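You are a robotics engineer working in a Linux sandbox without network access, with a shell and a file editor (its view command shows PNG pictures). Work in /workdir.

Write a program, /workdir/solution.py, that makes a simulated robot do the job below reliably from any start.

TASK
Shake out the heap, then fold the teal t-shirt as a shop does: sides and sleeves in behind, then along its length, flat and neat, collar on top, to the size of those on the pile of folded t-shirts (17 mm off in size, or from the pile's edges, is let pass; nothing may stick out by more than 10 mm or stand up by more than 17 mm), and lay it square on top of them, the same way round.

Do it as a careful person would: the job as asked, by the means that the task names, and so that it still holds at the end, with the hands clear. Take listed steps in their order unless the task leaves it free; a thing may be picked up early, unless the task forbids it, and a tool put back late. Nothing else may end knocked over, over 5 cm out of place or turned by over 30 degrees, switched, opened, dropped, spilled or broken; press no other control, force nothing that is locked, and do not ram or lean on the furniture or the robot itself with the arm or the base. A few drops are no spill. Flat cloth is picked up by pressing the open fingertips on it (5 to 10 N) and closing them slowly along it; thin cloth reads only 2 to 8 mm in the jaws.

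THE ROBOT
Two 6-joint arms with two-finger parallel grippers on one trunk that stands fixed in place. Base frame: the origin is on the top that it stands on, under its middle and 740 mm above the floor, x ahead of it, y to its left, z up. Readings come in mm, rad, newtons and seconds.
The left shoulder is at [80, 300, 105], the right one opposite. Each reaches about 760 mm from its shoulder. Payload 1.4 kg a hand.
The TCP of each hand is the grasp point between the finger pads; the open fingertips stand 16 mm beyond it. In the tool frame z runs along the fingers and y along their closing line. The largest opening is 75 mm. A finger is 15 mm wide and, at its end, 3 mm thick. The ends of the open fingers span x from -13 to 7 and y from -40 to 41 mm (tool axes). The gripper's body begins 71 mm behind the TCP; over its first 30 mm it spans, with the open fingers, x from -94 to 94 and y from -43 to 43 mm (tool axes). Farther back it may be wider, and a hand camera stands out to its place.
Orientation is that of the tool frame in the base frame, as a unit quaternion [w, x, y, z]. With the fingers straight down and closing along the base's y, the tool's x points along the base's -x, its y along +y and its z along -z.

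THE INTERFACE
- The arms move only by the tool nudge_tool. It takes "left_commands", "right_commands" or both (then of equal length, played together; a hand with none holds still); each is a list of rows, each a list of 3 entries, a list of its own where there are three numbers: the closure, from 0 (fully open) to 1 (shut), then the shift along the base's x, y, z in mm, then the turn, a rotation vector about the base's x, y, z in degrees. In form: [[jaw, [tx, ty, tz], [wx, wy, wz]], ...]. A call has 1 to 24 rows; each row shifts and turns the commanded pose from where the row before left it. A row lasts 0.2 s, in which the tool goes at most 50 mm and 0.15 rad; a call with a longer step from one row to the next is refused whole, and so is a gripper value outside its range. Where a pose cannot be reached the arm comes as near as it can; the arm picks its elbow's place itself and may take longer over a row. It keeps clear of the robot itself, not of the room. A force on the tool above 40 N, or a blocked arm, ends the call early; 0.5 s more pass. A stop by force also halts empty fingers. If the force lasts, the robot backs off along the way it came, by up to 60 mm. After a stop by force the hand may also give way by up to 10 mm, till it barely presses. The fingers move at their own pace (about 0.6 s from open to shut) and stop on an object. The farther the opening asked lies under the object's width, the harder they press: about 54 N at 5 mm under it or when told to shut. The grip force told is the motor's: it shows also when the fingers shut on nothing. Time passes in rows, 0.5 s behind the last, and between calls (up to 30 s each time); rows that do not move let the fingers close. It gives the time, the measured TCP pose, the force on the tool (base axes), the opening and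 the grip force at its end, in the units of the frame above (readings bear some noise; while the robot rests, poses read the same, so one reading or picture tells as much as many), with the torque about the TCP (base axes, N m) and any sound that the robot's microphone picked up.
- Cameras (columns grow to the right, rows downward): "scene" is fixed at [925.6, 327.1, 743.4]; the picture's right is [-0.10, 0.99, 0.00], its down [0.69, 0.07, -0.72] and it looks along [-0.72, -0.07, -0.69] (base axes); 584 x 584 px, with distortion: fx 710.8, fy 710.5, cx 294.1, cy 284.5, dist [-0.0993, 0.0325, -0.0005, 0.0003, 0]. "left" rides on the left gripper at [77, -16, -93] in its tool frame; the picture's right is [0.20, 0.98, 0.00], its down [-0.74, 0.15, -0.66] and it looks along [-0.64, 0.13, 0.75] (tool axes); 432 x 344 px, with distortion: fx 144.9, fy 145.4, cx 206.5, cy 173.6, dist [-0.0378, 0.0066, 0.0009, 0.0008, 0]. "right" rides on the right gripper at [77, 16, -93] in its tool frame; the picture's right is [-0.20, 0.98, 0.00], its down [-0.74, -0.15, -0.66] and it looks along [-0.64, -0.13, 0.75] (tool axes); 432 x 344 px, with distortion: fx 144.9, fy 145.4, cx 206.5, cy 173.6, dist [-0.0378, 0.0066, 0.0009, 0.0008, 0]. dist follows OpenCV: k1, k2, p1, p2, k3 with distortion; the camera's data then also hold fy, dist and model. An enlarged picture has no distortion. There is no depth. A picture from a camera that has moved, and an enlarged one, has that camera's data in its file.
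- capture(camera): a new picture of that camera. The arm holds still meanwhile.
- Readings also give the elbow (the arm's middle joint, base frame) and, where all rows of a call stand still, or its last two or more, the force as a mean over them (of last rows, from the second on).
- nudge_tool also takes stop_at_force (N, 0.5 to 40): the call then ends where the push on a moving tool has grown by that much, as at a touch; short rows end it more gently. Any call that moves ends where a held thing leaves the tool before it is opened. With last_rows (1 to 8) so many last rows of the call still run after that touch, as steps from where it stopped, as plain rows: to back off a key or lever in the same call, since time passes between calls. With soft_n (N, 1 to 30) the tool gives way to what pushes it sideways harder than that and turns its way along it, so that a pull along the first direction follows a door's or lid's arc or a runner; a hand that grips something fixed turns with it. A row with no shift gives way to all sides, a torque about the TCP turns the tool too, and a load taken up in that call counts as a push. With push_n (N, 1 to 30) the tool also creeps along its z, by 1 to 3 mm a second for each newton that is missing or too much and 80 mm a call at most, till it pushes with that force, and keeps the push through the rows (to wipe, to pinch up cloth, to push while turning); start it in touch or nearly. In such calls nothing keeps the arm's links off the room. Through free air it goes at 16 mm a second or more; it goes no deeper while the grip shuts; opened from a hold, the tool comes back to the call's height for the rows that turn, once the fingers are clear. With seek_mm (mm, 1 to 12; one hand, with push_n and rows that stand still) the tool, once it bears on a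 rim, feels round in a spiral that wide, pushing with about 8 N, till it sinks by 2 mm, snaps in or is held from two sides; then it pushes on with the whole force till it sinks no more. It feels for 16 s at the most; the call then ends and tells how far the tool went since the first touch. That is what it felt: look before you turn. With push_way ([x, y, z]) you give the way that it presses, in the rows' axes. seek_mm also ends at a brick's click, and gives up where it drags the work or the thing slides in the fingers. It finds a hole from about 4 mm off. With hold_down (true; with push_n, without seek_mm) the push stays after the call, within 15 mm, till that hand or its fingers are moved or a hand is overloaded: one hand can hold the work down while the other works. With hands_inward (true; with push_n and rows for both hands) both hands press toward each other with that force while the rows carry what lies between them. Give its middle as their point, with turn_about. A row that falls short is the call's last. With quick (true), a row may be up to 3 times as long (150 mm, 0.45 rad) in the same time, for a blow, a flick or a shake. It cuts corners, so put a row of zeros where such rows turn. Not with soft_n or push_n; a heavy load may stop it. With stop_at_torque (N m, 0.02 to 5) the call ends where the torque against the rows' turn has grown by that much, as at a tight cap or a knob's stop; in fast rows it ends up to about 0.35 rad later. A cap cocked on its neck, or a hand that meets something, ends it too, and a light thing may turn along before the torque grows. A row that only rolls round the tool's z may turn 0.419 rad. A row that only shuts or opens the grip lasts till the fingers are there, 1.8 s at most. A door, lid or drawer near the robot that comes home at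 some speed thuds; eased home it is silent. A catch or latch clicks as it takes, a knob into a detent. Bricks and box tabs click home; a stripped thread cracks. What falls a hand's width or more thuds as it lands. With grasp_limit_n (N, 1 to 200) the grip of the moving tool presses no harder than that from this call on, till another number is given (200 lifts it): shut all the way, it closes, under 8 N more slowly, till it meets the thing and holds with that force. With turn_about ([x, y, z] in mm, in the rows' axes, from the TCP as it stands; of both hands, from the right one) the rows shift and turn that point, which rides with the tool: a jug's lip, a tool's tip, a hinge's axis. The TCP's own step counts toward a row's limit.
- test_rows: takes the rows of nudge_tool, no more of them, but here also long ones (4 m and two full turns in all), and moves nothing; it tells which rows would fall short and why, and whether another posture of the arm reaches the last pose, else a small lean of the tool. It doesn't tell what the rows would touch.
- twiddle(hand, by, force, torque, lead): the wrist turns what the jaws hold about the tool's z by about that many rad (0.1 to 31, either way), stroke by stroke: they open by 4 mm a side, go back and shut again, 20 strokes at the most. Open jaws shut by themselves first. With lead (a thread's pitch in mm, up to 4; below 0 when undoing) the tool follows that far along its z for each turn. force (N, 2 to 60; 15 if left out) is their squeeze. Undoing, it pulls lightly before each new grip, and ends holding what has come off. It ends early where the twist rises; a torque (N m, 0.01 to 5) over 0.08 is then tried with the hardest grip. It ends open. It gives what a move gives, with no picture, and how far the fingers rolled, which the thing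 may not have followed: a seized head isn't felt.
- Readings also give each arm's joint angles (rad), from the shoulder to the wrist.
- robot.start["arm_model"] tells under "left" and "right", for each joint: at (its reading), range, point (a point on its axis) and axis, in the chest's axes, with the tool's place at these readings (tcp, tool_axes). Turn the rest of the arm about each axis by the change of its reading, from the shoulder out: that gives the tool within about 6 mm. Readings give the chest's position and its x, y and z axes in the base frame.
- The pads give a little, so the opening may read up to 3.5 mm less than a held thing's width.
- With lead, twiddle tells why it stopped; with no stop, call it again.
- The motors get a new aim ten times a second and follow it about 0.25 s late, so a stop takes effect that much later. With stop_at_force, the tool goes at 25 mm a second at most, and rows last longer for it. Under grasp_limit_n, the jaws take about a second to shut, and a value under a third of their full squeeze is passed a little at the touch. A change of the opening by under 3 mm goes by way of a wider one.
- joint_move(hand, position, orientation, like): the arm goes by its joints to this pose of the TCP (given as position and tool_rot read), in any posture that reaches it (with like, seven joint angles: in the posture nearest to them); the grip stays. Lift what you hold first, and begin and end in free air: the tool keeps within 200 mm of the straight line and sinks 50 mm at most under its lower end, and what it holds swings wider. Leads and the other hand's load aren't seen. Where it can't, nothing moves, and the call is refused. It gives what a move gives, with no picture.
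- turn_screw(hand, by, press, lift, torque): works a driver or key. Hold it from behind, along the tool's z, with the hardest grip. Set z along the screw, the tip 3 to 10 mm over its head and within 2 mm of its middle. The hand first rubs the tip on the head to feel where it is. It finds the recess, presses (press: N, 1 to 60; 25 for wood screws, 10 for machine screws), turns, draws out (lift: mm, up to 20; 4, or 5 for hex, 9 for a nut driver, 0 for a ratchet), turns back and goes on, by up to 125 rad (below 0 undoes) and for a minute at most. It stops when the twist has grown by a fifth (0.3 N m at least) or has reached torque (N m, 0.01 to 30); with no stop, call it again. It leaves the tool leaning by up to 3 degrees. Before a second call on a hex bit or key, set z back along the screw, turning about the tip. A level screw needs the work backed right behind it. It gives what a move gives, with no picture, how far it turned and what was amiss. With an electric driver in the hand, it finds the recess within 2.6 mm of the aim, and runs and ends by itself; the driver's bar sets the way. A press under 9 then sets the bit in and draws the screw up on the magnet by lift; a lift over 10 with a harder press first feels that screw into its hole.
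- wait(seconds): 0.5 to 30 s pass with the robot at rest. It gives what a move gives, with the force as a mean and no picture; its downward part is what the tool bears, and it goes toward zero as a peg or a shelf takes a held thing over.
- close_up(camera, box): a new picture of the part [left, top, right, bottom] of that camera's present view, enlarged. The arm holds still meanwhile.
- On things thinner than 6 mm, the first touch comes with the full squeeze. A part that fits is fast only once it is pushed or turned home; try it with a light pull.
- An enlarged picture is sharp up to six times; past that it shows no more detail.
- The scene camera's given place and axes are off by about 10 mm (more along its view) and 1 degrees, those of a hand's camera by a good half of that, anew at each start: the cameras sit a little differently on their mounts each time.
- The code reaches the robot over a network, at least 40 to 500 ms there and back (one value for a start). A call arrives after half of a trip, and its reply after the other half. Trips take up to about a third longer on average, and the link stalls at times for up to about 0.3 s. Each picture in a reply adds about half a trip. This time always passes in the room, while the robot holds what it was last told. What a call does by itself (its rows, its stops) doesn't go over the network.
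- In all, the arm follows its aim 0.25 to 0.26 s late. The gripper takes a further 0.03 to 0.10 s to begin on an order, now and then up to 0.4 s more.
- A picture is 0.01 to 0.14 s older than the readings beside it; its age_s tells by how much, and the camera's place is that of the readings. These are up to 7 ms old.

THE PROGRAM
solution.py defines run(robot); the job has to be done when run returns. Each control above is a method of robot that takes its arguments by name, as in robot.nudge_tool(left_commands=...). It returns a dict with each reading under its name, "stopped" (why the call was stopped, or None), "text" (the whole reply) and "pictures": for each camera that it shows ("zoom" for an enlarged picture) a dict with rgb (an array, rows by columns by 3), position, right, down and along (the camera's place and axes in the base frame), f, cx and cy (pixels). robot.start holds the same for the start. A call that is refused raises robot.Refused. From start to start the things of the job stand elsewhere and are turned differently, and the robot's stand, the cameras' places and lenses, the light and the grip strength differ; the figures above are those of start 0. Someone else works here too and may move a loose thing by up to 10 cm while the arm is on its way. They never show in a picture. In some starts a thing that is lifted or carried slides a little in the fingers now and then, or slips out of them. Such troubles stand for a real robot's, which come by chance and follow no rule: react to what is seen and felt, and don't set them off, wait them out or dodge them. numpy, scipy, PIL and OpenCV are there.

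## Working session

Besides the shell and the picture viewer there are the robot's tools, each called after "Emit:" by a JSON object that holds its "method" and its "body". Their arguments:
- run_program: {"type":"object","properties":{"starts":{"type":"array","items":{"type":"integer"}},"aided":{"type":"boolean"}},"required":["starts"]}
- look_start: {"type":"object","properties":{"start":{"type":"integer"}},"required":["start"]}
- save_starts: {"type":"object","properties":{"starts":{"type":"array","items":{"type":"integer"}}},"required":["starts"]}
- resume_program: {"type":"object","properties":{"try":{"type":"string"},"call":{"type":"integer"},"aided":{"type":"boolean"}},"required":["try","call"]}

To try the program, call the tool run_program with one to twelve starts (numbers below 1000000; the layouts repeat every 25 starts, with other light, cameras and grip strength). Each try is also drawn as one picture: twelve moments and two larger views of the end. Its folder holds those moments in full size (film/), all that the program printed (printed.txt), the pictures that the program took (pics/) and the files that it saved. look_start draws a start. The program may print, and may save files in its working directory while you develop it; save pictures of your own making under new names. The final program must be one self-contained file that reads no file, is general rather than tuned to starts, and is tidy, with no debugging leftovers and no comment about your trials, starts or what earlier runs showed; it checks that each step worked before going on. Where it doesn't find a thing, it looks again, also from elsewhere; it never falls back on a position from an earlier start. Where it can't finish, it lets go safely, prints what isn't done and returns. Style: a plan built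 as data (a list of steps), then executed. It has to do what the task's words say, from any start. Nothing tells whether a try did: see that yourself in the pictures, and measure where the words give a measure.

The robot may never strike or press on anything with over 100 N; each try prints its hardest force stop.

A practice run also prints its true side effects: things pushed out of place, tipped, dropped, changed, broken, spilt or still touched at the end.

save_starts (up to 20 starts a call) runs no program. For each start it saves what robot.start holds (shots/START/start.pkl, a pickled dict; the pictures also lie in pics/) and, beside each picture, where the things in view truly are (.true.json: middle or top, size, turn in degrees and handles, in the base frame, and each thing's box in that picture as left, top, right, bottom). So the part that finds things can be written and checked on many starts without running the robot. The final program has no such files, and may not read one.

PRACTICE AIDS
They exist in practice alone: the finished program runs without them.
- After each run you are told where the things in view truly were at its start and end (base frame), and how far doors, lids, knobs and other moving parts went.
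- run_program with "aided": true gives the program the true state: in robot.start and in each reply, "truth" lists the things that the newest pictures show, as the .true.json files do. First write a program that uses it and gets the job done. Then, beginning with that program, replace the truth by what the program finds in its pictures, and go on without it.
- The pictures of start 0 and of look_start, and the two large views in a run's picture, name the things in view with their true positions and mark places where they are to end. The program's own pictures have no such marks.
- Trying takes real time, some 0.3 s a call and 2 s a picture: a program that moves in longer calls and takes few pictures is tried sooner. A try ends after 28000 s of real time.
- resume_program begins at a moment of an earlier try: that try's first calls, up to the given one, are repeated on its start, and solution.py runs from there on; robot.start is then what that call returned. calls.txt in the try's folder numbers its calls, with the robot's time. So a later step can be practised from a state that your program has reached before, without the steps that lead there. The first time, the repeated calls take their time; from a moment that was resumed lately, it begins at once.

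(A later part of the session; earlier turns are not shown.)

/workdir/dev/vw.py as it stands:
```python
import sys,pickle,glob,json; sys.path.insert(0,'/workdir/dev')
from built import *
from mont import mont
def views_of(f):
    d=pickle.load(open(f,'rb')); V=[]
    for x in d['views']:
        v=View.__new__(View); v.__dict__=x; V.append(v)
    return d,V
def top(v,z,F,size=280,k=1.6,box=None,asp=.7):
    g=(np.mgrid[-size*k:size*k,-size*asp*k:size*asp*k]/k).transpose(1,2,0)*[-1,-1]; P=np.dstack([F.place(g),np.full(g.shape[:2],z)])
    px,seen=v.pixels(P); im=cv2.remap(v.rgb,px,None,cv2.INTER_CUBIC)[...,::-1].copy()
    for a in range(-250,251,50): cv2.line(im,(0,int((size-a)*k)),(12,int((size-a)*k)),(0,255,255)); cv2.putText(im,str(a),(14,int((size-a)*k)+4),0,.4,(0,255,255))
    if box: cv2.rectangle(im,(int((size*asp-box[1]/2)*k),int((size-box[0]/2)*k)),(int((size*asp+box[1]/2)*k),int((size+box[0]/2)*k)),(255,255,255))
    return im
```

```bash
cd /workdir/dev; cat src/e_shirt.py src/f_bench.py; cat /tmp/res.py /tmp/fin.py /tmp/a5.py /tmp/cp.sh tops.py
```

```text
# ------------------------------------------------------------------ how the shirt lies
# The shirt's frame has its origin between the collar's points and looks away from the hem. Marks are (ahead, left) in mm.

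HALF_WIDTH, SLEEVE_SPAN, PRINT_AT = 155, 470, -155
SHORTEST = 380                          # from the hem to the collar's points, for the shirt to count as laid out


def mirrored(marks):
    """Marks on the left side, and back again on the right side."""
    return np.array([(ahead, side * left) for side in (1, -1) for ahead, left in marks[::side]], float)


COLLAR_MARKS = mirrored([(-9, 15), (-3, 42), (-11, 70)])


def hem_marks(half):
    return mirrored([(0, left) for left in (15, 45, 75, 105)] + [(ahead, half) for ahead in (35, 60, 85, 110)])


def extent(cloth, frame, half=70):
    """Where the cloth begins and ends along the frame's axis."""
    ahead, left = frame.local(cloth.outline).T
    near = ahead[np.abs(left) < half]
    return (np.percentile(near, 15), near.max()) if len(near) else (0, 0)


def hem_of(cloth):
    """A frame on the hem's middle and half the hem's width, if the hem and both its corners lie flat."""
    found = []
    for angle in range(0, 360, 4):
        ahead, left = Frame((0, 0), angle).local(cloth.outline).T
        back = np.percentile(ahead, 3)
        sides = left[(ahead > back + 35) & (ahead < back + 100)]
        if ahead.max() - back > 220 and abs(np.ptp(sides) / 2 - HALF_WIDTH) < 18:
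            half = np.ptp(sides) / 2 - 3
            frame = Frame(Frame((0, 0), angle)(back, (sides.min() + sides.max()) / 2), angle)
            found.append((np.abs(sample(cloth.depth, frame.place(hem_marks(half)))).mean(), half, frame))
    if found:
        _, half, frame = min(found, key=lambda option: option[0])
        frame, misfit = cloth.fitted(frame, hem_marks(half))
        trace('  hem?', round(half), _f(misfit))  #dev
        if np.percentile(np.abs(misfit), 85) < 9:
            return frame, half
    return None


def flat_shirt(cloth):
    """The shirt's frame, if it lies flat from the hem to the collar, either way up."""
    hem = hem_of(cloth)
    if hem:
        frame, half = hem
        length = extent(cloth, frame)[1]
        sides = mirrored([(ahead - length, half) for ahead in (40, 80, 120)])
        shirt, misfit = cloth.fitted(Frame(frame(length), frame.angle),
                                     np.r_[COLLAR_MARKS, mirrored([(-25, 98), (-38, 124)]), sides])
        trace('  flat?', round(length), _f(misfit), cloth.print is not None and _f(shirt.local(cloth.print)))  #dev
        if length > SHORTEST and np.percentile(np.abs(misfit), 80) < 12:
            return shirt
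    return None


def face_up(cloth, shirt):
    """Whether the print shows in its place on the chest."""
    return cloth.print is not None and (np.abs(shirt.local(cloth.print) - [PRINT_AT, 0]) < [40, 24]).all()
# ------------------------------------------------------------------ handling cloth

NEAREST, FARTHEST = 200, 590            # from its base, where a hand works well on the table


def other(hand):
    return HANDS[hand == 'left']


def resting(hand):
    return lookout(hand, -0.6 * MIRROR[hand])


def straining(hand, points, farthest=FARTHEST):
    """A cost for working at these points: small within easy reach, large beyond it."""
    toward = np.asarray(points)[..., :2] - BASE[hand][:2]
    reach = np.linalg.norm(toward, axis=-1)
    return (np.maximum(0, reach - farthest) ** 2 + 0.002 * (reach - 400) ** 2
            + 0.5 * np.maximum(0, NEAREST - reach) ** 2 + 0.5 * np.maximum(0, 70 - toward[..., 0]) ** 2)


def abreast(poses):
    """Ways for both hands through poses (x, y, z, bearing from the right hand to the left one, span)."""
    poses = np.array(poses, float)
    across = np.array([heading(angle) * span / 2 for angle, span in poses[:, 3:]])
    return {'left': poses[:, :3] + across, 'right': poses[:, :3] - across}


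def pose_of(points):
    across = points['left'] - points['right']
    return np.array([*(points['left'] + points['right']) / 2, 90 + wrap(bearing(across) - 90), np.linalg.norm(across[:2])])


class Bench:
    """The table as last seen, and the ways in which the hands pick cloth up from it and lay it down."""

    def __init__(self, robot):
        self.arms = Arms(robot)
        self.planner, self.eyes = self.arms.planner, Eyes(self.arms)
        self.top = self.pile = self.cloth = None

    def overlook(self, place):
        """Views from high up on both sides of a place."""
        yaws = {hand: math.radians(bearing(level(place) - BASE[hand])) - 0.5 * MIRROR[hand] for hand in HANDS}
        self.arms.travel({hand: lookout(hand, np.clip(yaws[hand], -0.65, 0.65)) for hand in HANDS}, SHUT)
        if any(self.arms.holds(hand) for hand in HANDS):
            raise Trouble('cloth hangs on a finger')
        return [self.eyes.look(hand) for hand in HANDS]

    def enlarged(self, views, mask, height):
        outline = outline_of(grown(mask, 35))
        return [self.eyes.look_closely(view, np.c_[outline, np.full(len(outline), height)]) for view in views]

    def find_cloth(self, place, height=4):
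        """Look at the shirt, first where it should be, and from other places until all of it is seen."""
        views = []
        for spot in (place, (400, 350), (400, -350), (400, 0)):
            views += self.overlook(spot)
            try:
                cloth = Cloth(self.eyes, views, height)
            except Trouble:
                continue
            if cloth.whole:
                close = self.enlarged(views if len(views) == 2 else self.overlook(cloth.middle), cloth.mask, height)
                closer = Cloth(self.eyes, close, height)
                self.cloth = closer if closer.whole else cloth
                record(self, close, height)  #dev
                return
        self.cloth = Cloth(self.eyes, views, height)
        record(self, views, height)  #dev

    def find_pile(self):
        views = self.overlook(self.pile.frame.origin)
        rough = Pile(self.eyes, views, self.pile.height)
        views = self.enlarged(views, rough.mask, rough.height)
        self.pile = self.planner.pile = Pile(self.eyes, views)
        keep('pile', views=[view.__dict__ for view in views], wood=self.eyes.wood, height=rough.height)  #dev
        return self.pile

    def lying_at(self, point):
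        """The height at which cloth is pinched at this point of the table or of the pile."""
        return level(point, self.pile.height + 14 if self.pile.distance(level(point)) < -5 else 2)

    def place_for(self, angles, outline, points):
        """The frame in which the outline lies on the free table and each (hand, ahead, left, farthest) is in reach.

        The angles that it may have come with costs of their own."""
        room = signed_depth(self.top & ~grown(self.pile.mask, 20))
        origins = MAP[::5, ::5][room[::5, ::5] > 0]
        edge = np.concatenate([np.linspace(a, b, 4, endpoint=False) for a, b in zip(outline, np.roll(outline, -1, 0))])
        best = []
        for angle, cost in angles.items():
            turn = Frame((0, 0), angle)
            cost += 0.3 * (np.maximum(0, 10 - sample(room, origins[:, None] + turn.place(edge))) ** 2).sum(1)
            for hand, ahead, left, farthest in points:
                spots = origins + turn(ahead, left)[:2]
                cost += straining(hand, spots, farthest)
                cost += 0.1 * np.maximum(0, 60 - self.pile.distance(np.c_[spots, np.zeros(len(spots))])) ** 2
            best.append((Frame(origins[cost.argmin()], angle), cost.min()))
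        frame, cost = min(best, key=lambda option: option[1])
        trace('  place', _f(frame.origin[:2]), round(frame.angle), 'cost', round(cost)); mark(frame.place(outline), (255, 255, 0), True)  #dev
        return frame

    def pinch(self, grips, ways, leans=None, jaw=HALF_OPEN, force=6, rows=5, least=EMPTY, swing=30, inward=0):
        """Pinch up the cloth at the grips ({hand: (point, ridge yaw)}), in a stance that suits the ways to come.

        The hands come `inward` mm nearer to their middle while they shut."""
        arms, hands = self.arms, list(grips)
        idle = {hand: resting(hand) for hand in HANDS if hand not in grips}
        posture, cost = self.planner.best_stance(dict(arms.joints, **idle), grips, ways, leans, swing)
        trace('  stance', round(cost), describe(posture, hands)); mark([grip[0] for grip in grips.values()])  #dev
        points = {hand: grips[hand][0] for hand in hands}
        middle = np.mean(list(points.values()), 0)
        outward = {hand: (point - middle) / (np.linalg.norm(point - middle) + 1) for hand, point in points.items()}
        high, *above = (self.planner.shifted(posture, {hand: points[hand] + apart * outward[hand] + up * UP for hand in hands})
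                        for apart, up in ((25, 130), (5, 75), (0, 45), (0, 32)))
        arms.travel(high, jaw)
        self.check_unmoved(points)
        arms.play([{hand: stage[hand] for hand in hands} for stage in above])
        for extra in (0, 4):
            arms.press({hand: points[hand] for hand in hands}, force + extra)
            arms.shut({hand: -inward * outward[hand] for hand in hands}, force + extra, rows)
            hands = [hand for hand in hands if arms.opening(hand) < least]
            if not hands:
                return
            arms.play([{hand: above[-1][hand] for hand in hands}] * 2, jaw)
        raise Trouble('the fingers caught too little cloth')

    def check_unmoved(self, points):
        red = self.eyes.colours([self.eyes.look(hand) for hand in points], max(point[2] for point in points.values()))[0]
        near = np.min([np.linalg.norm(MAP - point[:2], axis=-1) for point in points.values()], 0) < 110
        expected = red[:, near & (self.cloth.depth > 12)]
        if (np.abs(expected) < 0.05).sum() > 0.15 * np.isfinite(expected).sum() + 30:
            raise Trouble('the shirt has moved')

    def carry(self, ways, **manner):
        """Move what the hands hold, and see that they still hold it."""
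        self.arms.carry(ways, **manner)
        if not all(self.arms.holds(hand) for hand in ways):
            raise Trouble('the cloth slipped out')

    def let_go(self):
        """Lower whatever hangs from the hands onto the free table, open them and raise them."""
        arms = self.arms
        arms.anchor()
        for hand in HANDS:
            if arms.tip(hand)[2] < 110:
                arms.release([hand], jaw=min(HALF_OPEN, arms.jaw[hand]))
        holding = [hand for hand in HANDS if arms.holds(hand)]
        if not holding:
            return
        middle = np.mean([arms.tip(hand) for hand in holding], 0)
        room = signed_depth(self.top & ~self.pile.mask)
        spots = MAP[room > min(190, room.max() - 10)]
        spot = level(spots[sum(straining(hand, spots) for hand in holding).argmin()])
        if len(holding) == 2:
            span = pose_of({hand: arms.tip(hand) for hand in HANDS})[4]
            arms.carry(abreast([[*spot[:2], height, 90, span] for height in (middle[2], 50)]), 30)
        else:
            hand = holding[0]
            arms.travel({other(hand): resting(other(hand))})
            arms.travel({hand: self.planner.stance(arms.joints, {hand: (spot + 250 * UP, bearing(spot - BASE[hand]), 0)}, 30)[0][hand]})
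            arms.carry({hand: [spot + 50 * UP]}, 30)
        arms.release(holding, jaw=WIDE_OPEN)
        arms.carry({hand: [arms.tip(hand) + 100 * UP] for hand in holding}, 45)
import sys,glob,json,pickle; sys.path.insert(0,'/workdir/dev')
from vw import *
run=sys.argv[1]; ims=[]; lab=[]
for s in sys.argv[2].split(','):
    D=f'/workdir/data/{run}/{s}/'; fp=sorted(glob.glob(D+'k*_pile.pkl'))[-1]; d,V_=views_of(fp); e=Eyes.__new__(Eyes); e.wood=d['wood']; P=Pile(e,V_)
    fs=sorted(glob.glob(D+'k*_cloth.pkl')); after=[f for f in fs if f>fp][0]
    
    for v in views_of(after)[1]: ims.append(top(v,P.height+28,P.frame,145,1.5,(229,189),.95)); lab.append(s+' '+v.hand)
cv2.imwrite('/workdir/dev/m1.png',mont(ims,4,None,lab))
import sys,pickle; sys.path.insert(0,'/workdir/dev')
from built import *
import built as B
R=pickle.load(open('/workdir/data/layouts.pkl','rb'))
def mkpile(p,a):
    P=Pile.__new__(Pile); P.frame=Frame(p,a); P.length,P.width,P.height=217,175,32; return P
def final(pile,shirt,half=62,leans=(0,25,40),verbose=False):
    pl=Planner(); pl.pile=pile
    way = 1 if shirt.ahead[0] < 0 else -1
    crease, top = - pile.length, pile.height + 20
    grips = {hand: (shirt(crease, way * MIRROR[hand] * half, 3), shirt.angle + 90) for hand in HANDS}
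    first = pose_of({hand: grips[hand][0] for hand in HANDS}) + [0, 0, 0, 0, 4]
    line = first[3] + wrap(pile.frame.angle - shirt.angle)
    lay = [[*pile.frame(ahead - pile.length / 2, 0, top + up), line, first[4]] for ahead, up in ((246, 222), (236, 200), (77, 50), (33, 18))]
    lift = [first + [0, 0, 60, 0, 0], *np.linspace(first + [0, 0, top + 222, 0, 0], lay[0], 3)]
    leans=[l*way for l in leans]
    J={h:resting(h) for h in HANDS}
    post,cost=pl.best_stance(J,grips,abreast(lift+lay[1:]),[0]*4+leans,60)
    out=[cost]; q=post
    e=max(np.linalg.norm(fingertips(h,q[h])-grips[h][0]) for h in HANDS); g=gaps(*[chain(h,q[h])[2] for h in HANDS]).min(); out+=[('pinch',round(e),round(g),describe(q))]
    for nm,ways,step,ln in(('lift',abreast(lift),30,None),('lay',abreast(lay[1:]),25,leans)):
        st,c=pl.route(q,ways,step,ln); q=st[-1]
        g=min(gaps(*[chain(h,s[h])[2] for h in HANDS]).min() for s in st); og=min(own_gaps(h,chain(h,s[h])[2]).min() for s in st for h in HANDS)
        e=max(np.linalg.norm(fingertips(h,q[h])-ways[h][-1]) for h in HANDS)
        out+=[(nm,round(c),'e',round(e),'gap',round(g),'own',round(og),describe(q))]
    return out
if __name__=='__main__':
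    for s in range(25):
        p,a,_=R[s]; P=mkpile(p,a)
        sh=Frame((224,220),133) if s<24 else Frame((450,0),53)
        o=final(P,sh); print(s,p,a,round(o[0]),*o[1:],sep=' | ')
import sys,re; sys.path.insert(0,'/workdir/dev')
from replay import *
B.trace=lambda *a:None
for s in (2,5,9,11,13,14,15,16,18,19,22,23):
    L=open(f'/workdir/data/050/{s}/log.txt').read().split('\n'); laid=None; op=''
    for l in L:
        if l.startswith('OP'): op=l
        if l.startswith('  place'): m=re.findall(r'-?\d+',l); F=Frame((int(m[0]),int(m[1])),int(m[2]))
        if l.startswith('SEEN'):
            if 'fold' in op: break
            k=int(l[6:9]); j=state('050',s,k); j.laid=(F,1 if 'string' in op else 2 if 'shake' in op else 0) if op else None; V.update(collar=-8,hem=-5)
            c=j.cloth; t=j.truth; C=np.array(t['own_corners'])[:,:2]
            nm=lambda p:f'c{np.linalg.norm(C-p[:2],axis=1).argmin()}({np.linalg.norm(C-p[:2],axis=1).min():.0f})'
            r='first' if j.first_crease() else 'hem' if j.hem() else ('spread',[nm(p) for p in j.far_corners()]) if j.far_corners() is not None else ('string',nm(j.loose_end()))
            print(s,k,op[3:12],round(c.area),'chest',c.chest and round(c.chest.angle),'true',round(bearing(np.array(t['neck'])[:2]-(C[0]+C[1])/2)),r)
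#!/bin/bash
for d in /workdir/runs/$1_start*; do s=${d##*start}; mkdir -p /workdir/data/$1/$s; cp $d/*.pkl $d/log.txt $d/top*.png $d/gl*.jpg $d/calls.txt /workdir/data/$1/$s/ 2>/dev/null; [ -n "$2" ] && cp -r $d/pics /workdir/data/$1/$s/; done; df -h /workdir | tail -1
import sys,glob,os; sys.path.insert(0,'/workdir/dev')
from mont import *
run=sys.argv[1]; S=sys.argv[2].split(','); w=int(sys.argv[3]) if len(sys.argv)>3 else 300; rows=[]
for s in S:
    d=f'/workdir/runs/{run}_start{s}'; d=d if glob.glob(d+'/top*') else f'/workdir/data/{run}/{s}'
    fs=sorted(glob.glob(d+'/top*.png')); rows.append([(cv2.imread(f)[30:330,60:440],f'{s}:{f[-7:-4]}') for f in fs])
n=int(sys.argv[4]) if len(sys.argv)>4 else max(map(len,rows)); ims=[]; lab=[]
for r in rows:
    r=r+[(np.zeros((10,10,3),np.uint8),'')]*(-len(r)%n); ims+=[a for a,b in r]; lab+=[b for a,b in r]
cv2.imwrite('/workdir/dev/m1.png',mont(ims,n,(w,int(w*300/380)),lab))
```

```bash
cd /workdir/data/052; cut -c1-260 12/log.txt | grep -n -B6 -A10 -i "blocked" | head -80
```

```text
119-OP lay it flat from its hem min 24
120-  place 590,50 -30 cost 314
121-  stance 2229 ['l yaw 45 tilt 7 lean -0', 'r yaw 51 tilt 73 lean 1']
122-  pinch.travel t=327.0 r15 | l 385,451,168 e 19,-25,36 F -1,-1,1 op 37.6 | r 546,239,200 e -16,-37,68 F -4,-5,-1 op 38.2 gap 150  
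123-  pinch.travel t=328.6 r2 | l 370,476,133 e 4,0,1 F 0,0,1 op 37.6 | r 561,273,131 e -1,-4,-1 F -4,-4,-1 op 38.2 gap 150  
124-  hang_and_lay.pinch t=331.4 r7 | l 382,458,34 e -1,-1,0 F 0,1,0 op 37.6 | r 544,291,76 e 4,1,36 F -2,-4,4 op 38.2 gap 101  
125:  pinch.press t=334.1 r20 | l 385,459,-2 e 2,1,-3 F -1,0,4 op 37.9 | r 548,294,83 e 8,4,70 F -1,-2,3 op 38.2 gap 101 stopped in row 7 (right hand): the arm was blocked; the commanded pose is now the measured one 
126:TROUBLE stopped in row 7 (right hand): the arm was blocked; the commanded pose is now the measured one
127-     gl010 [[[375,24,2],[107,101,4],[355,270,13],[562,287,12]],[367,458,2]] 0.74 29.0
128-  release.grip t=337.7 r23 | l 385,459,-2 e 0,0,0 F 1,0,3 op 37.9  
129-  let_go.release t=339.1 r8 | l 392,462,76 e 7,3,-1 F 0,1,0 op 37.9  
130-  release.grip t=340.1 r5 | r 549,295,86 e 1,1,3 F -2,-3,0 op 38.2  
131-  let_go.release t=343.7 r11 | r 549,296,151 e 1,2,-12 F 0,-1,0 op 38.2  
132-  overlook.travel t=349.6 r5 | l 392,324,369 e 25,20,-41 F 0,1,-1 op 0.0 | r 325,-15,408 e 59,57,-1 F 2,1,2 op 0.1 gap 237  
133-  overlook.travel t=351.2 r2 | l 365,305,412 e -3,1,3 F -2,1,-2 op 0.0 | r 265,-71,412 e -1,1,3 F 0,0,2 op 0.1 gap 296  
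134-  overlook.travel t=356.0 r6 | l 342,416,411 e -2,-3,1 F 1,0,1 op 0.0 | r 263,-72,409 e -2,0,-1 F 0,0,2 op 0.1 gap 293  
135-  overlook.travel t=360.8 r6 | l 371,303,405 e 4,-1,-4 F 0,1,0 op 0.0 | r 268,-69,403 e 1,3,-6 F -1,0,-3 op 0.1 gap 294  
136-SEEN k011 area 108680 mid 341,233 print None ('[[[375,24,2],[107,101,4],[355,270,13],[562,287,12]],[367,458,2]]', 0.74, 29.0)
--
142-OP lay it flat from its hem min 26
143-  place 590,50 -30 cost 312
144-  stance 2305 ['l yaw 45 tilt 7 lean -0', 'r yaw 50 tilt 73 lean 1']
145-  pinch.travel t=370.2 r12 | l 382,450,168 e 17,-26,36 F 0,-1,1 op 38.0 | r 545,243,190 e -19,-34,58 F -4,-4,-2 op 38.2 gap 148  
146-  pinch.travel t=371.7 r2 | l 365,476,131 e 1,0,-1 F 0,0,0 op 38.0 | r 560,276,130 e -4,0,-2 F -1,-2,1 op 38.2 gap 147  
147-  hang_and_lay.pinch t=374.4 r6 | l 378,456,36 e -4,-2,2 F 2,1,0 op 38.0 | r 546,293,78 e 4,4,38 F -3,-4,4 op 38.2 gap 98  
148:  pinch.press t=377.3 r18 | l 382,459,-2 e 0,0,-3 F 0,0,4 op 38.4 | r 549,297,85 e 6,8,72 F -3,-3,1 op 38.2 gap 100 stopped in row 7 (right hand): the arm was blocked; the commanded pose is now the measured one 
149:TROUBLE stopped in row 7 (right hand): the arm was blocked; the commanded pose is now the measured one
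150-     gl012 [[[379,27,2],[109,100,4],[355,270,13],[562,287,12]],[367,458,2]] 0.74 29.0
151-  release.grip t=380.8 r25 | l 381,459,-2 e 0,0,0 F 0,0,2 op 38.2  
152-  let_go.release t=382.3 r11 | l 390,462,79 e 8,4,1 F 0,0,0 op 38.2  
153-  release.grip t=383.4 r8 | r 550,298,89 e 1,2,4 F 1,3,2 op 38.2  
154-  let_go.release t=387.0 r22 | r 549,298,141 e 0,1,-24 F 3,3,0 op 38.2  
155-  overlook.travel t=392.8 r5 | l 391,325,367 e 24,20,-42 F 0,1,-2 op 0.2 | r 327,-14,409 e 60,59,0 F 0,1,3 op 0.0 gap 236  
156-  overlook.travel t=394.5 r2 | l 365,303,413 e -2,-1,4 F 0,1,-1 op 0.2 | r 263,-72,411 e -3,0,2 F 0,1,3 op 0.0 gap 296  
157-  overlook.travel t=399.2 r6 | l 341,416,409 e -3,-3,0 F 1,0,0 op 0.2 | r 264,-71,407 e -2,0,-2 F 0,0,0 op 0.0 gap 293  
158-  overlook.travel t=404.1 r6 | l 372,307,404 e 5,-2,-6 F 0,0,-2 op 0.2 | r 265,-69,406 e 1,1,-3 F -1,-1,-2 op 0.0 gap 300  
159-SEEN k013 area 102412 mid 337,238 print None ('[[[388,39,2],[110,100,3],[355,270,13],[554,281,11]],[367,459,2]]', 0.7, 33.0)
```

```bash
cd /workdir/data/052; cut -c1-260 24/log.txt | sed -n '/OP fold the first/,$p'
```

```text
OP fold the first side in behind min 16
  place 350,-220 -138 cost 158
  stance 219 ['r yaw 28 tilt 5 lean 0', 'l yaw -141 tilt -11 lean 0']
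  pinch.travel t=229.2 r25 | l 445,153,232 e -6,3,-1 F -2,2,-3 op 38.2 | r 262,-80,229 e -3,-1,7 F 1,0,1 op 37.5 gap 134  
  pinch.travel t=233.4 r5 | l 551,115,135 e 2,0,4 F -3,3,-2 op 38.2 | r 173,-81,132 e 0,3,0 F 0,0,1 op 37.5 gap 72  
  hang_and_lay.pinch t=236.0 r4 | r 193,-75,35 e -2,-3,1 F 0,1,1 op 37.5 | l 528,107,45 e 1,3,11 F 1,0,2 op 38.2 gap 94  
  pinch.press t=238.8 r16 | r 193,-73,4 e -1,-1,4 F 0,2,12 op 36.8 | l 527,103,-2 e 0,0,-3 F -1,0,8 op 37.3 gap 99  
  pinch.shut t=240.6 r16 | r 194,-73,4 e 0,-1,4 F 0,0,15 op 5.8 | l 528,104,-2 e 1,1,-3 F -1,-1,8 op 2.4 gap 99  
  pinch.shut t=241.7 r10 | r 194,-73,4 e 0,-1,4 F 0,0,15 op 5.8 | l 528,104,-1 e 1,1,-3 F -1,0,7 op 2.4 gap 99  
  carry.carry t=247.5 r58 | l 424,132,351 e 0,2,-1 F -2,1,-3 op 2.3 | r 557,-214,349 e -13,2,-11 F -2,1,-3 op 2.7 gap 215  
  carry.carry t=249.2 r13 | l 416,103,350 e 0,0,-5 F 1,1,-3 op 2.3 | r 666,-178,348 e -12,9,-7 F -6,0,-3 op 2.9 gap 206  
     gl008 [[[403,127,151],[387,108,305],[611,-120,206],[634,-79,62]],[683,-183,295]] 0.15 375.0
  carry.carry t=255.5 r55 | l 228,-80,15 e 8,-4,7 F 1,0,2 op 2.2 | r 476,-356,12 e -4,9,4 F 1,4,5 op 2.7 gap 121  
  release.grip t=256.7 r12 | l 226,-80,13 e 6,-4,5 F 0,0,1 op 37.2 | r 480,-365,14 e -1,-1,6 F 0,2,4 op 37.6 gap 122  
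  hang_and_lay.release t=258.2 r12 | l 221,-79,93 e 1,-4,5 F 0,0,-2 op 37.2 | r 480,-364,86 e 0,0,-2 F 0,-1,0 op 37.2 gap 120  
  overlook.travel t=263.9 r6 | l 325,11,282 e 4,-2,-10 F 0,0,-2 op 0.1 | r 395,-304,235 e 1,-2,-11 F 0,1,-1 op 0.1 gap 211  
  overlook.travel t=267.9 r4 | l 315,131,414 e 0,1,5 F 0,0,-2 op 0.1 | r 360,-252,409 e -4,-1,0 F 0,2,-2 op 0.1 gap 273  
  overlook.travel t=272.6 r6 | l 343,420,409 e 0,2,0 F -1,0,-2 op 0.1 | r 262,-70,414 e -3,1,5 F 0,0,-2 op 0.1 gap 294  
  overlook.travel t=277.5 r6 | l 263,74,406 e -3,2,-3 F 0,0,2 op 0.1 | r 342,-422,404 e -2,-3,-5 F 0,1,-1 op 0.1 gap 293  
  overlook.travel t=282.4 r6 | l 310,119,410 e 4,3,1 F 1,-1,1 op 0.1 | r 368,-262,407 e 3,0,-3 F 0,0,0 op 0.1 gap 280  
SEEN k009 area 101672 mid 429,-156 print 441,-232 ('[[[357,82,2],[230,-72,11],[526,-203,1],[619,-103,1]],[551,-330,2]]', 0.69, 30.0)
  sides? 553,-343 -46 -2,0,-1,-1,-1,1,1,2,1,-1,-2,2,-2,-8,7,1,0 -432,2 -158,-4
OP fold the second side in behind min 20
  stance 3 ['r yaw -46 tilt 30 lean -0', 'l yaw -46 tilt 5 lean 0']
  pinch.travel t=293.9 r16 | l 312,33,169 e 4,6,37 F 0,0,2 op 38.2 | r 577,-278,183 e -18,-2,51 F -2,0,-2 op 38.0 gap 171  
  pinch.travel t=295.6 r3 | l 309,26,133 e 1,0,1 F 0,0,1 op 38.2 | r 596,-273,133 e 0,3,1 F -4,-1,-2 op 38.0 gap 121  
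  fold_second_side.pinch t=298.4 r5 | r 576,-257,37 e -3,1,3 F 2,1,2 op 37.9 | l 323,11,36 e -2,2,2 F 0,0,1 op 38.2 gap 125  
  pinch.press t=301.2 r14 | r 594,-254,27 e 16,5,23 F -6,1,14 op 37.8 | l 324,9,2 e -1,0,1 F 1,1,9 op 36.9 gap 126  
  pinch.shut t=302.3 r12 | r 583,-252,6 e 5,6,2 F -1,0,2 op 22.3 | l 323,8,2 e -2,-1,2 F 0,0,4 op 19.8 gap 122 stopped in row 2 (right hand): the force on the tool passed its limit at 40 N (the readings are from after the stop); the commanded pose is now the m
TROUBLE stopped in row 2 (right hand): the force on the tool passed its limit at 40 N (the readings are from after the stop); the commanded pose is now the measured one
     gl010 [[[349,77,2],[230,-70,10],[526,-203,1],[620,-104,1]],[551,-330,2]] 0.68 30.0
  release.grip t=307.3 r43 | l 323,8,2 e 0,0,0 F 2,-1,4 op 37.7  
  let_go.release t=309.3 r18 | l 323,9,83 e 0,1,1 F 0,0,-1 op 37.7  
  release.grip t=310.3 r8 | r 585,-250,6 e 2,1,0 F 1,0,1 op 37.1  
  let_go.release t=311.8 r9 | r 587,-250,86 e 4,2,0 F 0,0,-1 op 37.1  
  overlook.travel t=317.4 r5 | l 319,90,369 e 12,-26,-40 F 0,0,-1 op 0.0 | r 409,-267,378 e 44,-4,-31 F 1,0,2 op 0.2 gap 250  
  overlook.travel t=319.1 r2 | l 303,117,414 e -3,1,4 F 0,-1,-2 op 0.0 | r 363,-261,411 e -2,2,2 F 0,1,2 op 0.2 gap 276  
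  overlook.travel t=323.9 r7 | l 343,418,408 e 0,-1,-1 F 0,-1,-1 op 0.0 | r 266,-71,406 e 0,0,-3 F 0,0,2 op 0.2 gap 294  
  overlook.travel t=328.7 r6 | l 262,70,409 e -4,-1,0 F 0,-1,0 op 0.0 | r 342,-418,406 e -2,1,-3 F 1,0,0 op 0.2 gap 292  
  overlook.travel t=333.6 r7 | l 308,118,409 e 1,1,0 F 0,0,0 op 0.0 | r 366,-261,410 e 1,1,1 F -2,0,-2 op 0.2 gap 277  
SEEN k011 area 101712 mid 429,-156 print 440,-232 ('[[[357,80,2],[229,-71,11],[526,-203,1],[620,-104,1]],[550,-330,2]]', 0.69, 30.0)
  sides? 552,-344 -47 31,57,85,89,78,75,73,74,73,73,71,-3,-1,0,-1,0,1,2,1,1,0,-1,1,-2,-8,6,0,0 -433,4 -158,-4
  sides? 551,-344 -47 -3,-1,0,-1,0,1,1,1,0,-1,-1,1,-1,-8,6,0,1 -433,5 -158,-4
OP fold the second side in behind min 22
  stance 3 ['r yaw -47 tilt 30 lean -0', 'l yaw -47 tilt 5 lean 0']
  pinch.travel t=345.1 r17 | l 311,33,169 e 3,4,37 F 0,0,1 op 38.2 | r 579,-275,184 e -14,1,52 F -4,-1,-2 op 37.8 gap 171  
  pinch.travel t=346.9 r2 | l 309,27,131 e 1,-2,-1 F 1,0,1 op 38.2 | r 597,-273,136 e 4,3,4 F -5,-2,-1 op 37.8 gap 120  
  fold_second_side.pinch t=349.7 r4 | r 573,-258,26 e -3,0,-8 F 4,1,-1 op 37.8 | l 322,12,35 e -3,1,1 F -1,0,1 op 38.2 gap 121  
  pinch.press t=352.4 r15 | r 577,-256,4 e 1,2,0 F 3,2,10 op 36.9 | l 324,11,1 e -1,-1,1 F 0,-1,10 op 36.8 gap 127  
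  pinch.shut t=354.3 r16 | r 579,-256,4 e 3,2,1 F 2,1,9 op 3.0 | l 323,9,1 e -2,-2,1 F 0,-1,10 op 5.6 gap 127  
  pinch.shut t=355.4 r8 | r 579,-256,4 e 3,2,1 F 1,0,10 op 3.0 | l 323,9,1 e -2,-2,1 F 0,-1,10 op 5.6 gap 127  
  carry.carry t=358.7 r28 | r 479,-358,137 e 0,2,-4 F 2,1,1 op 3.0 | l 218,-81,149 e 3,2,4 F -1,2,-2 op 3.1 gap 84  
     gl012 [[[201,-65,104],[229,-66,4],[463,-248,16],[498,-237,30]],[508,-372,77]] 0.27 160.0
  carry.carry t=362.9 r37 | r 579,-262,12 e -2,1,4 F -5,0,0 op 3.0 | l 322,13,12 e 2,-3,4 F 0,-1,2 op 3.1 gap 142  
  release.grip t=364.1 r13 | l 323,13,10 e 2,-3,2 F 0,-1,1 op 37.0 | r 582,-260,13 e 1,3,5 F -4,-1,-1 op 37.9 gap 143  
  fold_second_side.release t=365.6 r14 | l 326,11,89 e 6,-6,1 F -1,0,-1 op 37.0 | r 586,-262,85 e 5,1,-3 F 0,1,-1 op 37.8 gap 128  
  overlook.travel t=371.3 r6 | l 306,77,368 e 13,-23,-41 F 0,0,-1 op 0.1 | r 410,-283,378 e 43,-4,-31 F 0,0,3 op 0.0 gap 264  
  overlook.travel t=372.9 r2 | l 290,101,413 e -3,1,4 F -1,0,-1 op 0.1 | r 365,-279,410 e -2,0,1 F 1,1,3 op 0.0 gap 283  
SEEN k013 area 71972 mid 403,-175 print 450,-232 ('[[[283,8,2],[234,-65,5],[482,-230,14],[522,-216,3]],[562,-322,2]]', 0.5, 30.0)
  sides? 559,-336 -46 -3,0,1,2,2,3,3,3,4,5,6,-2,-1,1,1,3,3,4,4,4,3,4,-3,0,1,4,0,-1 -434,5 -151,-6
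OP fold it along its length onto the pile min 25
  overlook.travel t=379.6 r10 | l 353,211,411 e -1,1,2 F 0,0,1 op 0.1 | r 250,-58,407 e -1,2,-2 F 1,-1,1 op 0.0 gap 216  
  stance 1160 ['l yaw 72 tilt -32 lean -0', 'r yaw 44 tilt 26 lean -0']
  pinch.travel t=391.4 r17 | l 485,-70,190 e 13,45,58 F -3,1,-2 op 75.2 | r 337,-207,167 e -3,1,6 F 0,1,2 op 74.8 gap 149  
  pinch.travel t=393.0 r2 | l 470,-115,135 e -2,1,3 F -4,2,-1 op 75.2 | r 343,-241,133 e 1,1,0 F 0,1,1 op 74.8 gap 144  
  fold_onto_pile.pinch t=395.8 r4 | l 454,-135,42 e 0,-2,7 F -5,3,0 op 75.2 | r 360,-224,35 e 1,1,0 F 0,-1,2 op 74.8 gap 69  
  pinch.press t=398.2 r14 | l 455,-132,5 e 0,1,0 F 1,2,12 op 75.2 | r 358,-225,5 e -2,0,1 F -1,-1,14 op 74.7 gap 67  
  pinch.shut t=401.5 r33 | l 446,-132,6 e -9,1,1 F -1,1,10 op 5.8 | r 359,-221,5 e -1,3,1 F -1,-1,13 op 7.0 gap 61  
  pinch.shut t=402.5 r13 | l 446,-132,6 e -9,1,1 F -1,1,10 op 5.8 | r 359,-221,5 e -1,3,1 F -2,-1,12 op 7.0 gap 61  
  carry.carry t=406.7 r41 | l 452,-135,287 e -4,-3,-2 F 0,0,-2 op 5.4 | r 355,-224,290 e -3,3,1 F 1,0,-3 op 6.9 gap 51  
     [[[479,-91,101],[385,-198,93],[418,-167,178],[402,-152,157]],[436,-208,106],[[332,-193,97],[384,-276,122],[521,-163,140],[458,-54,113]]] 0.14 312.0
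  carry.carry t=412.6 r58 | l 374,268,286 e -3,-5,0 F 1,-1,2 op 5.3 | r 386,142,293 e -7,5,7 F -2,-2,-2 op 6.4 gap 47  
     gl015 [[[337,335,112],[391,180,92],[365,221,157],[349,226,156]],[414,209,103]] 0.14 312.0
  carry.carry t=418.9 r61 | l 196,246,106 e 5,-6,6 F 1,0,0 op 5.3 | r 205,123,102 e 24,9,20 F 2,4,0 op 6.2 gap 25  
  carry.carry t=421.2 r21 | l 171,242,85 e 1,-6,4 F 0,-1,0 op 5.4 | r 178,123,88 e -3,9,6 F 0,0,0 op 6.2 gap 28  
    ['l yaw 47 tilt -17 lean 7', 'r yaw 94 tilt 40 lean -22']
     gl016 [[[254,342,2],[326,162,44],[281,215,57],[257,223,56]],[352,208,43]] 0.28 108.0
  release.grip t=422.9 r14 | l 170,245,84 e 0,-3,3 F -1,0,0 op 37.6 | r 175,114,80 e -5,1,-2 F 0,-2,-1 op 37.2 gap 35  
  fold_onto_pile.release t=425.8 r19 | l 136,240,86 e -3,8,-73 F 2,0,1 op 37.6 | r 140,109,86 e 4,0,-84 F 0,2,1 op 37.2 gap 33  ["left hand out of reach, approached as far as the arm can: row 10 (row 10: the arm would meet the robot's body; short by 3.0 mm and
TROUBLE an arm fell short
     gl017 [[[253,342,2],[326,162,43],[282,215,57],[258,223,56]],[351,209,43]] 0.32 85.0
  release.grip t=429.4 r5 | l 135,240,88 e -1,1,1 F 0,0,-2 op 37.6  
  let_go.release t=431.6 r4 | l 155,228,162 e 8,-3,3 F 0,-1,-1 op 37.6  
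  release.grip t=432.6 r1 | r 138,107,84 e -2,-2,-1 F -1,-1,-2 op 37.2  
  let_go.release t=434.0 r1 | r 142,115,173 e 2,7,7 F -1,1,0 op 37.2  
  overlook.travel t=439.7 r4 | l 278,109,371 e -18,6,-38 F -1,-1,-1 op 0.1 | r 376,-202,382 e 10,67,-27 F 0,0,-2 op 0.0 gap 215  
  overlook.travel t=441.3 r1 | l 297,102,409 e 1,-2,0 F 0,0,-3 op 0.1 | r 364,-268,413 e -1,1,4 F 0,1,0 op 0.0 gap 270  
  overlook.travel t=445.9 r5 | l 345,420,414 e 2,1,4 F 1,-1,-1 op 0.1 | r 263,-71,408 e -2,1,-1 F 0,-1,-1 op 0.0 gap 294  
  overlook.travel t=450.7 r5 | l 365,247,405 e 2,-3,-4 F 0,1,1 op 0.1 | r 252,-60,408 e 1,0,-1 F 1,0,2 op 0.0 gap 247  
SEEN k018 area 43616 mid 252,219 print None ('[[[253,342,2],[326,162,43],[282,215,57],[258,223,56]],[351,209,43]]', 0.32, 85.0)
RESULT back,right,front,left 4,2,22,58 pile 213 173 44
     [[[253,342,2],[326,162,43],[282,215,57],[258,223,56]],[351,209,43],[[142,276,61],[161,105,54],[355,110,44],[307,314,54]]] 0.32 85.0
  sides? 504,127 -21 -119,-90,-62,-34,-13,2,20,14,14,2,-10,-65,-39,-20,-10,-1,4,11,19,28,19,-4,-120,-139,-147,-108,-115,-113 -394,-120 False
  sides? 473,185 -6 -35,-7,1,2,-1,-2,0,1,1,-17,-45,-97,-115,-109,-79,-85,-86 -348,-88 False
  hem? 136 9,15,10,-14,-22,-10,-2,4,-31,-16,0,1,-10,-4,-1,4
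  hem? 136 9,15,10,-14,-22,-10,-2,4,-31,-16,0,1,-10,-4,-1,4
END min 31
```

```bash
cd /workdir/dev; python /tmp/res.py 052 1,3,6,7,8,17,20,21; for s in 1 3 6 7 8 17 20 21; do head -1 /workdir/data/052/$s/log.txt; grep -A1 RESULT /workdir/data/052/$s/log.txt; done
```

```text
VARIANT {'hem_grip': 0, 'collar': -10, 'hem': -3, 'slack': 14, 'crease': -6, 'half': 58}
RESULT back,right,front,left 14,24,-4,17 pile 221 179 28
     [[[184,-165,49],[305,-79,48],[216,-173,62],[261,-166,57]],[199,-110,43],[[386,-220,60],[294,-60,53],[124,-183,63],[263,-332,60]]] 0.3 76.0
VARIANT {'hem_grip': 1, 'collar': -10, 'hem': -7, 'slack': 14, 'crease': -6, 'half': 58}
RESULT back,right,front,left 7,16,7,7 pile 221 179 28
     [[[179,-180,43],[256,-86,49],[234,-172,57],[250,-169,56]],[193,-108,43],[[386,-219,54],[260,-60,47],[124,-177,52],[266,-326,48]]] 0.28 84.0
VARIANT {'hem_grip': 1, 'collar': -7, 'hem': -3, 'slack': 14, 'crease': -6, 'half': 58}
RESULT back,right,front,left 6,22,15,7 pile 223 181 24
     [[[180,-188,47],[265,-96,55],[233,-152,57],[241,-176,50]],[175,-126,43],[[298,-323,52],[403,-192,69],[230,-60,55],[127,-199,53]]] 0.3 76.0
VARIANT {'hem_grip': 0, 'collar': -10, 'hem': -7, 'slack': 30, 'crease': -6, 'half': 58}
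RESULT back,right,front,left 2,26,6,10 pile 220 177 34
     [[[121,-93,43],[179,-30,48],[201,-27,54],[179,-67,53]],[114,-57,43],[[253,-221,64],[340,-99,62],[197,23,43],[75,-134,58]]] 0.28 81.0
VARIANT {'hem_grip': 1, 'collar': -10, 'hem': -5, 'slack': 30, 'crease': -6, 'half': 58}
RESULT back,right,front,left 8,26,11,7 pile 220 176 22
     [[[178,-141,46],[301,-73,51],[262,-129,47],[242,-140,47]],[214,-76,43],[[411,-190,60],[317,-30,35],[151,-144,47],[283,-287,57]]] 0.29 80.0
VARIANT {'hem_grip': 0, 'collar': -10, 'hem': -5, 'slack': 14, 'crease': -6, 'half': 66}
RESULT back,right,front,left 16,31,-4,9 pile 222 177 22
     [[[176,-71,51],[313,-59,47],[225,-89,64],[241,-98,53]],[225,-32,43],[[349,-224,53],[331,-19,52],[125,-69,56],[193,-259,55]]] 0.3 77.0
VARIANT {'hem_grip': 1, 'collar': -10, 'hem': -3, 'slack': 14, 'crease': -6, 'half': 66}
RESULT back,right,front,left 4,12,15,15 pile 218 176 34
     [[[180,-162,47],[253,-109,45],[276,-136,61],[226,-139,47]],[165,-121,43],[[276,-316,70],[381,-203,62],[220,-67,54],[118,-206,51]]] 0.29 87.0
VARIANT {'hem_grip': 0, 'collar': -7, 'hem': -7, 'slack': 14, 'crease': -6, 'half': 66}
RESULT back,right,front,left 2,26,8,18 pile 219 177 30
     [[[123,-55,53],[220,15,47],[183,-38,59],[183,-59,54]],[133,-16,43],[[224,-217,68],[341,-106,70],[217,48,44],[77,-109,53]]] 0.3 83.0
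```

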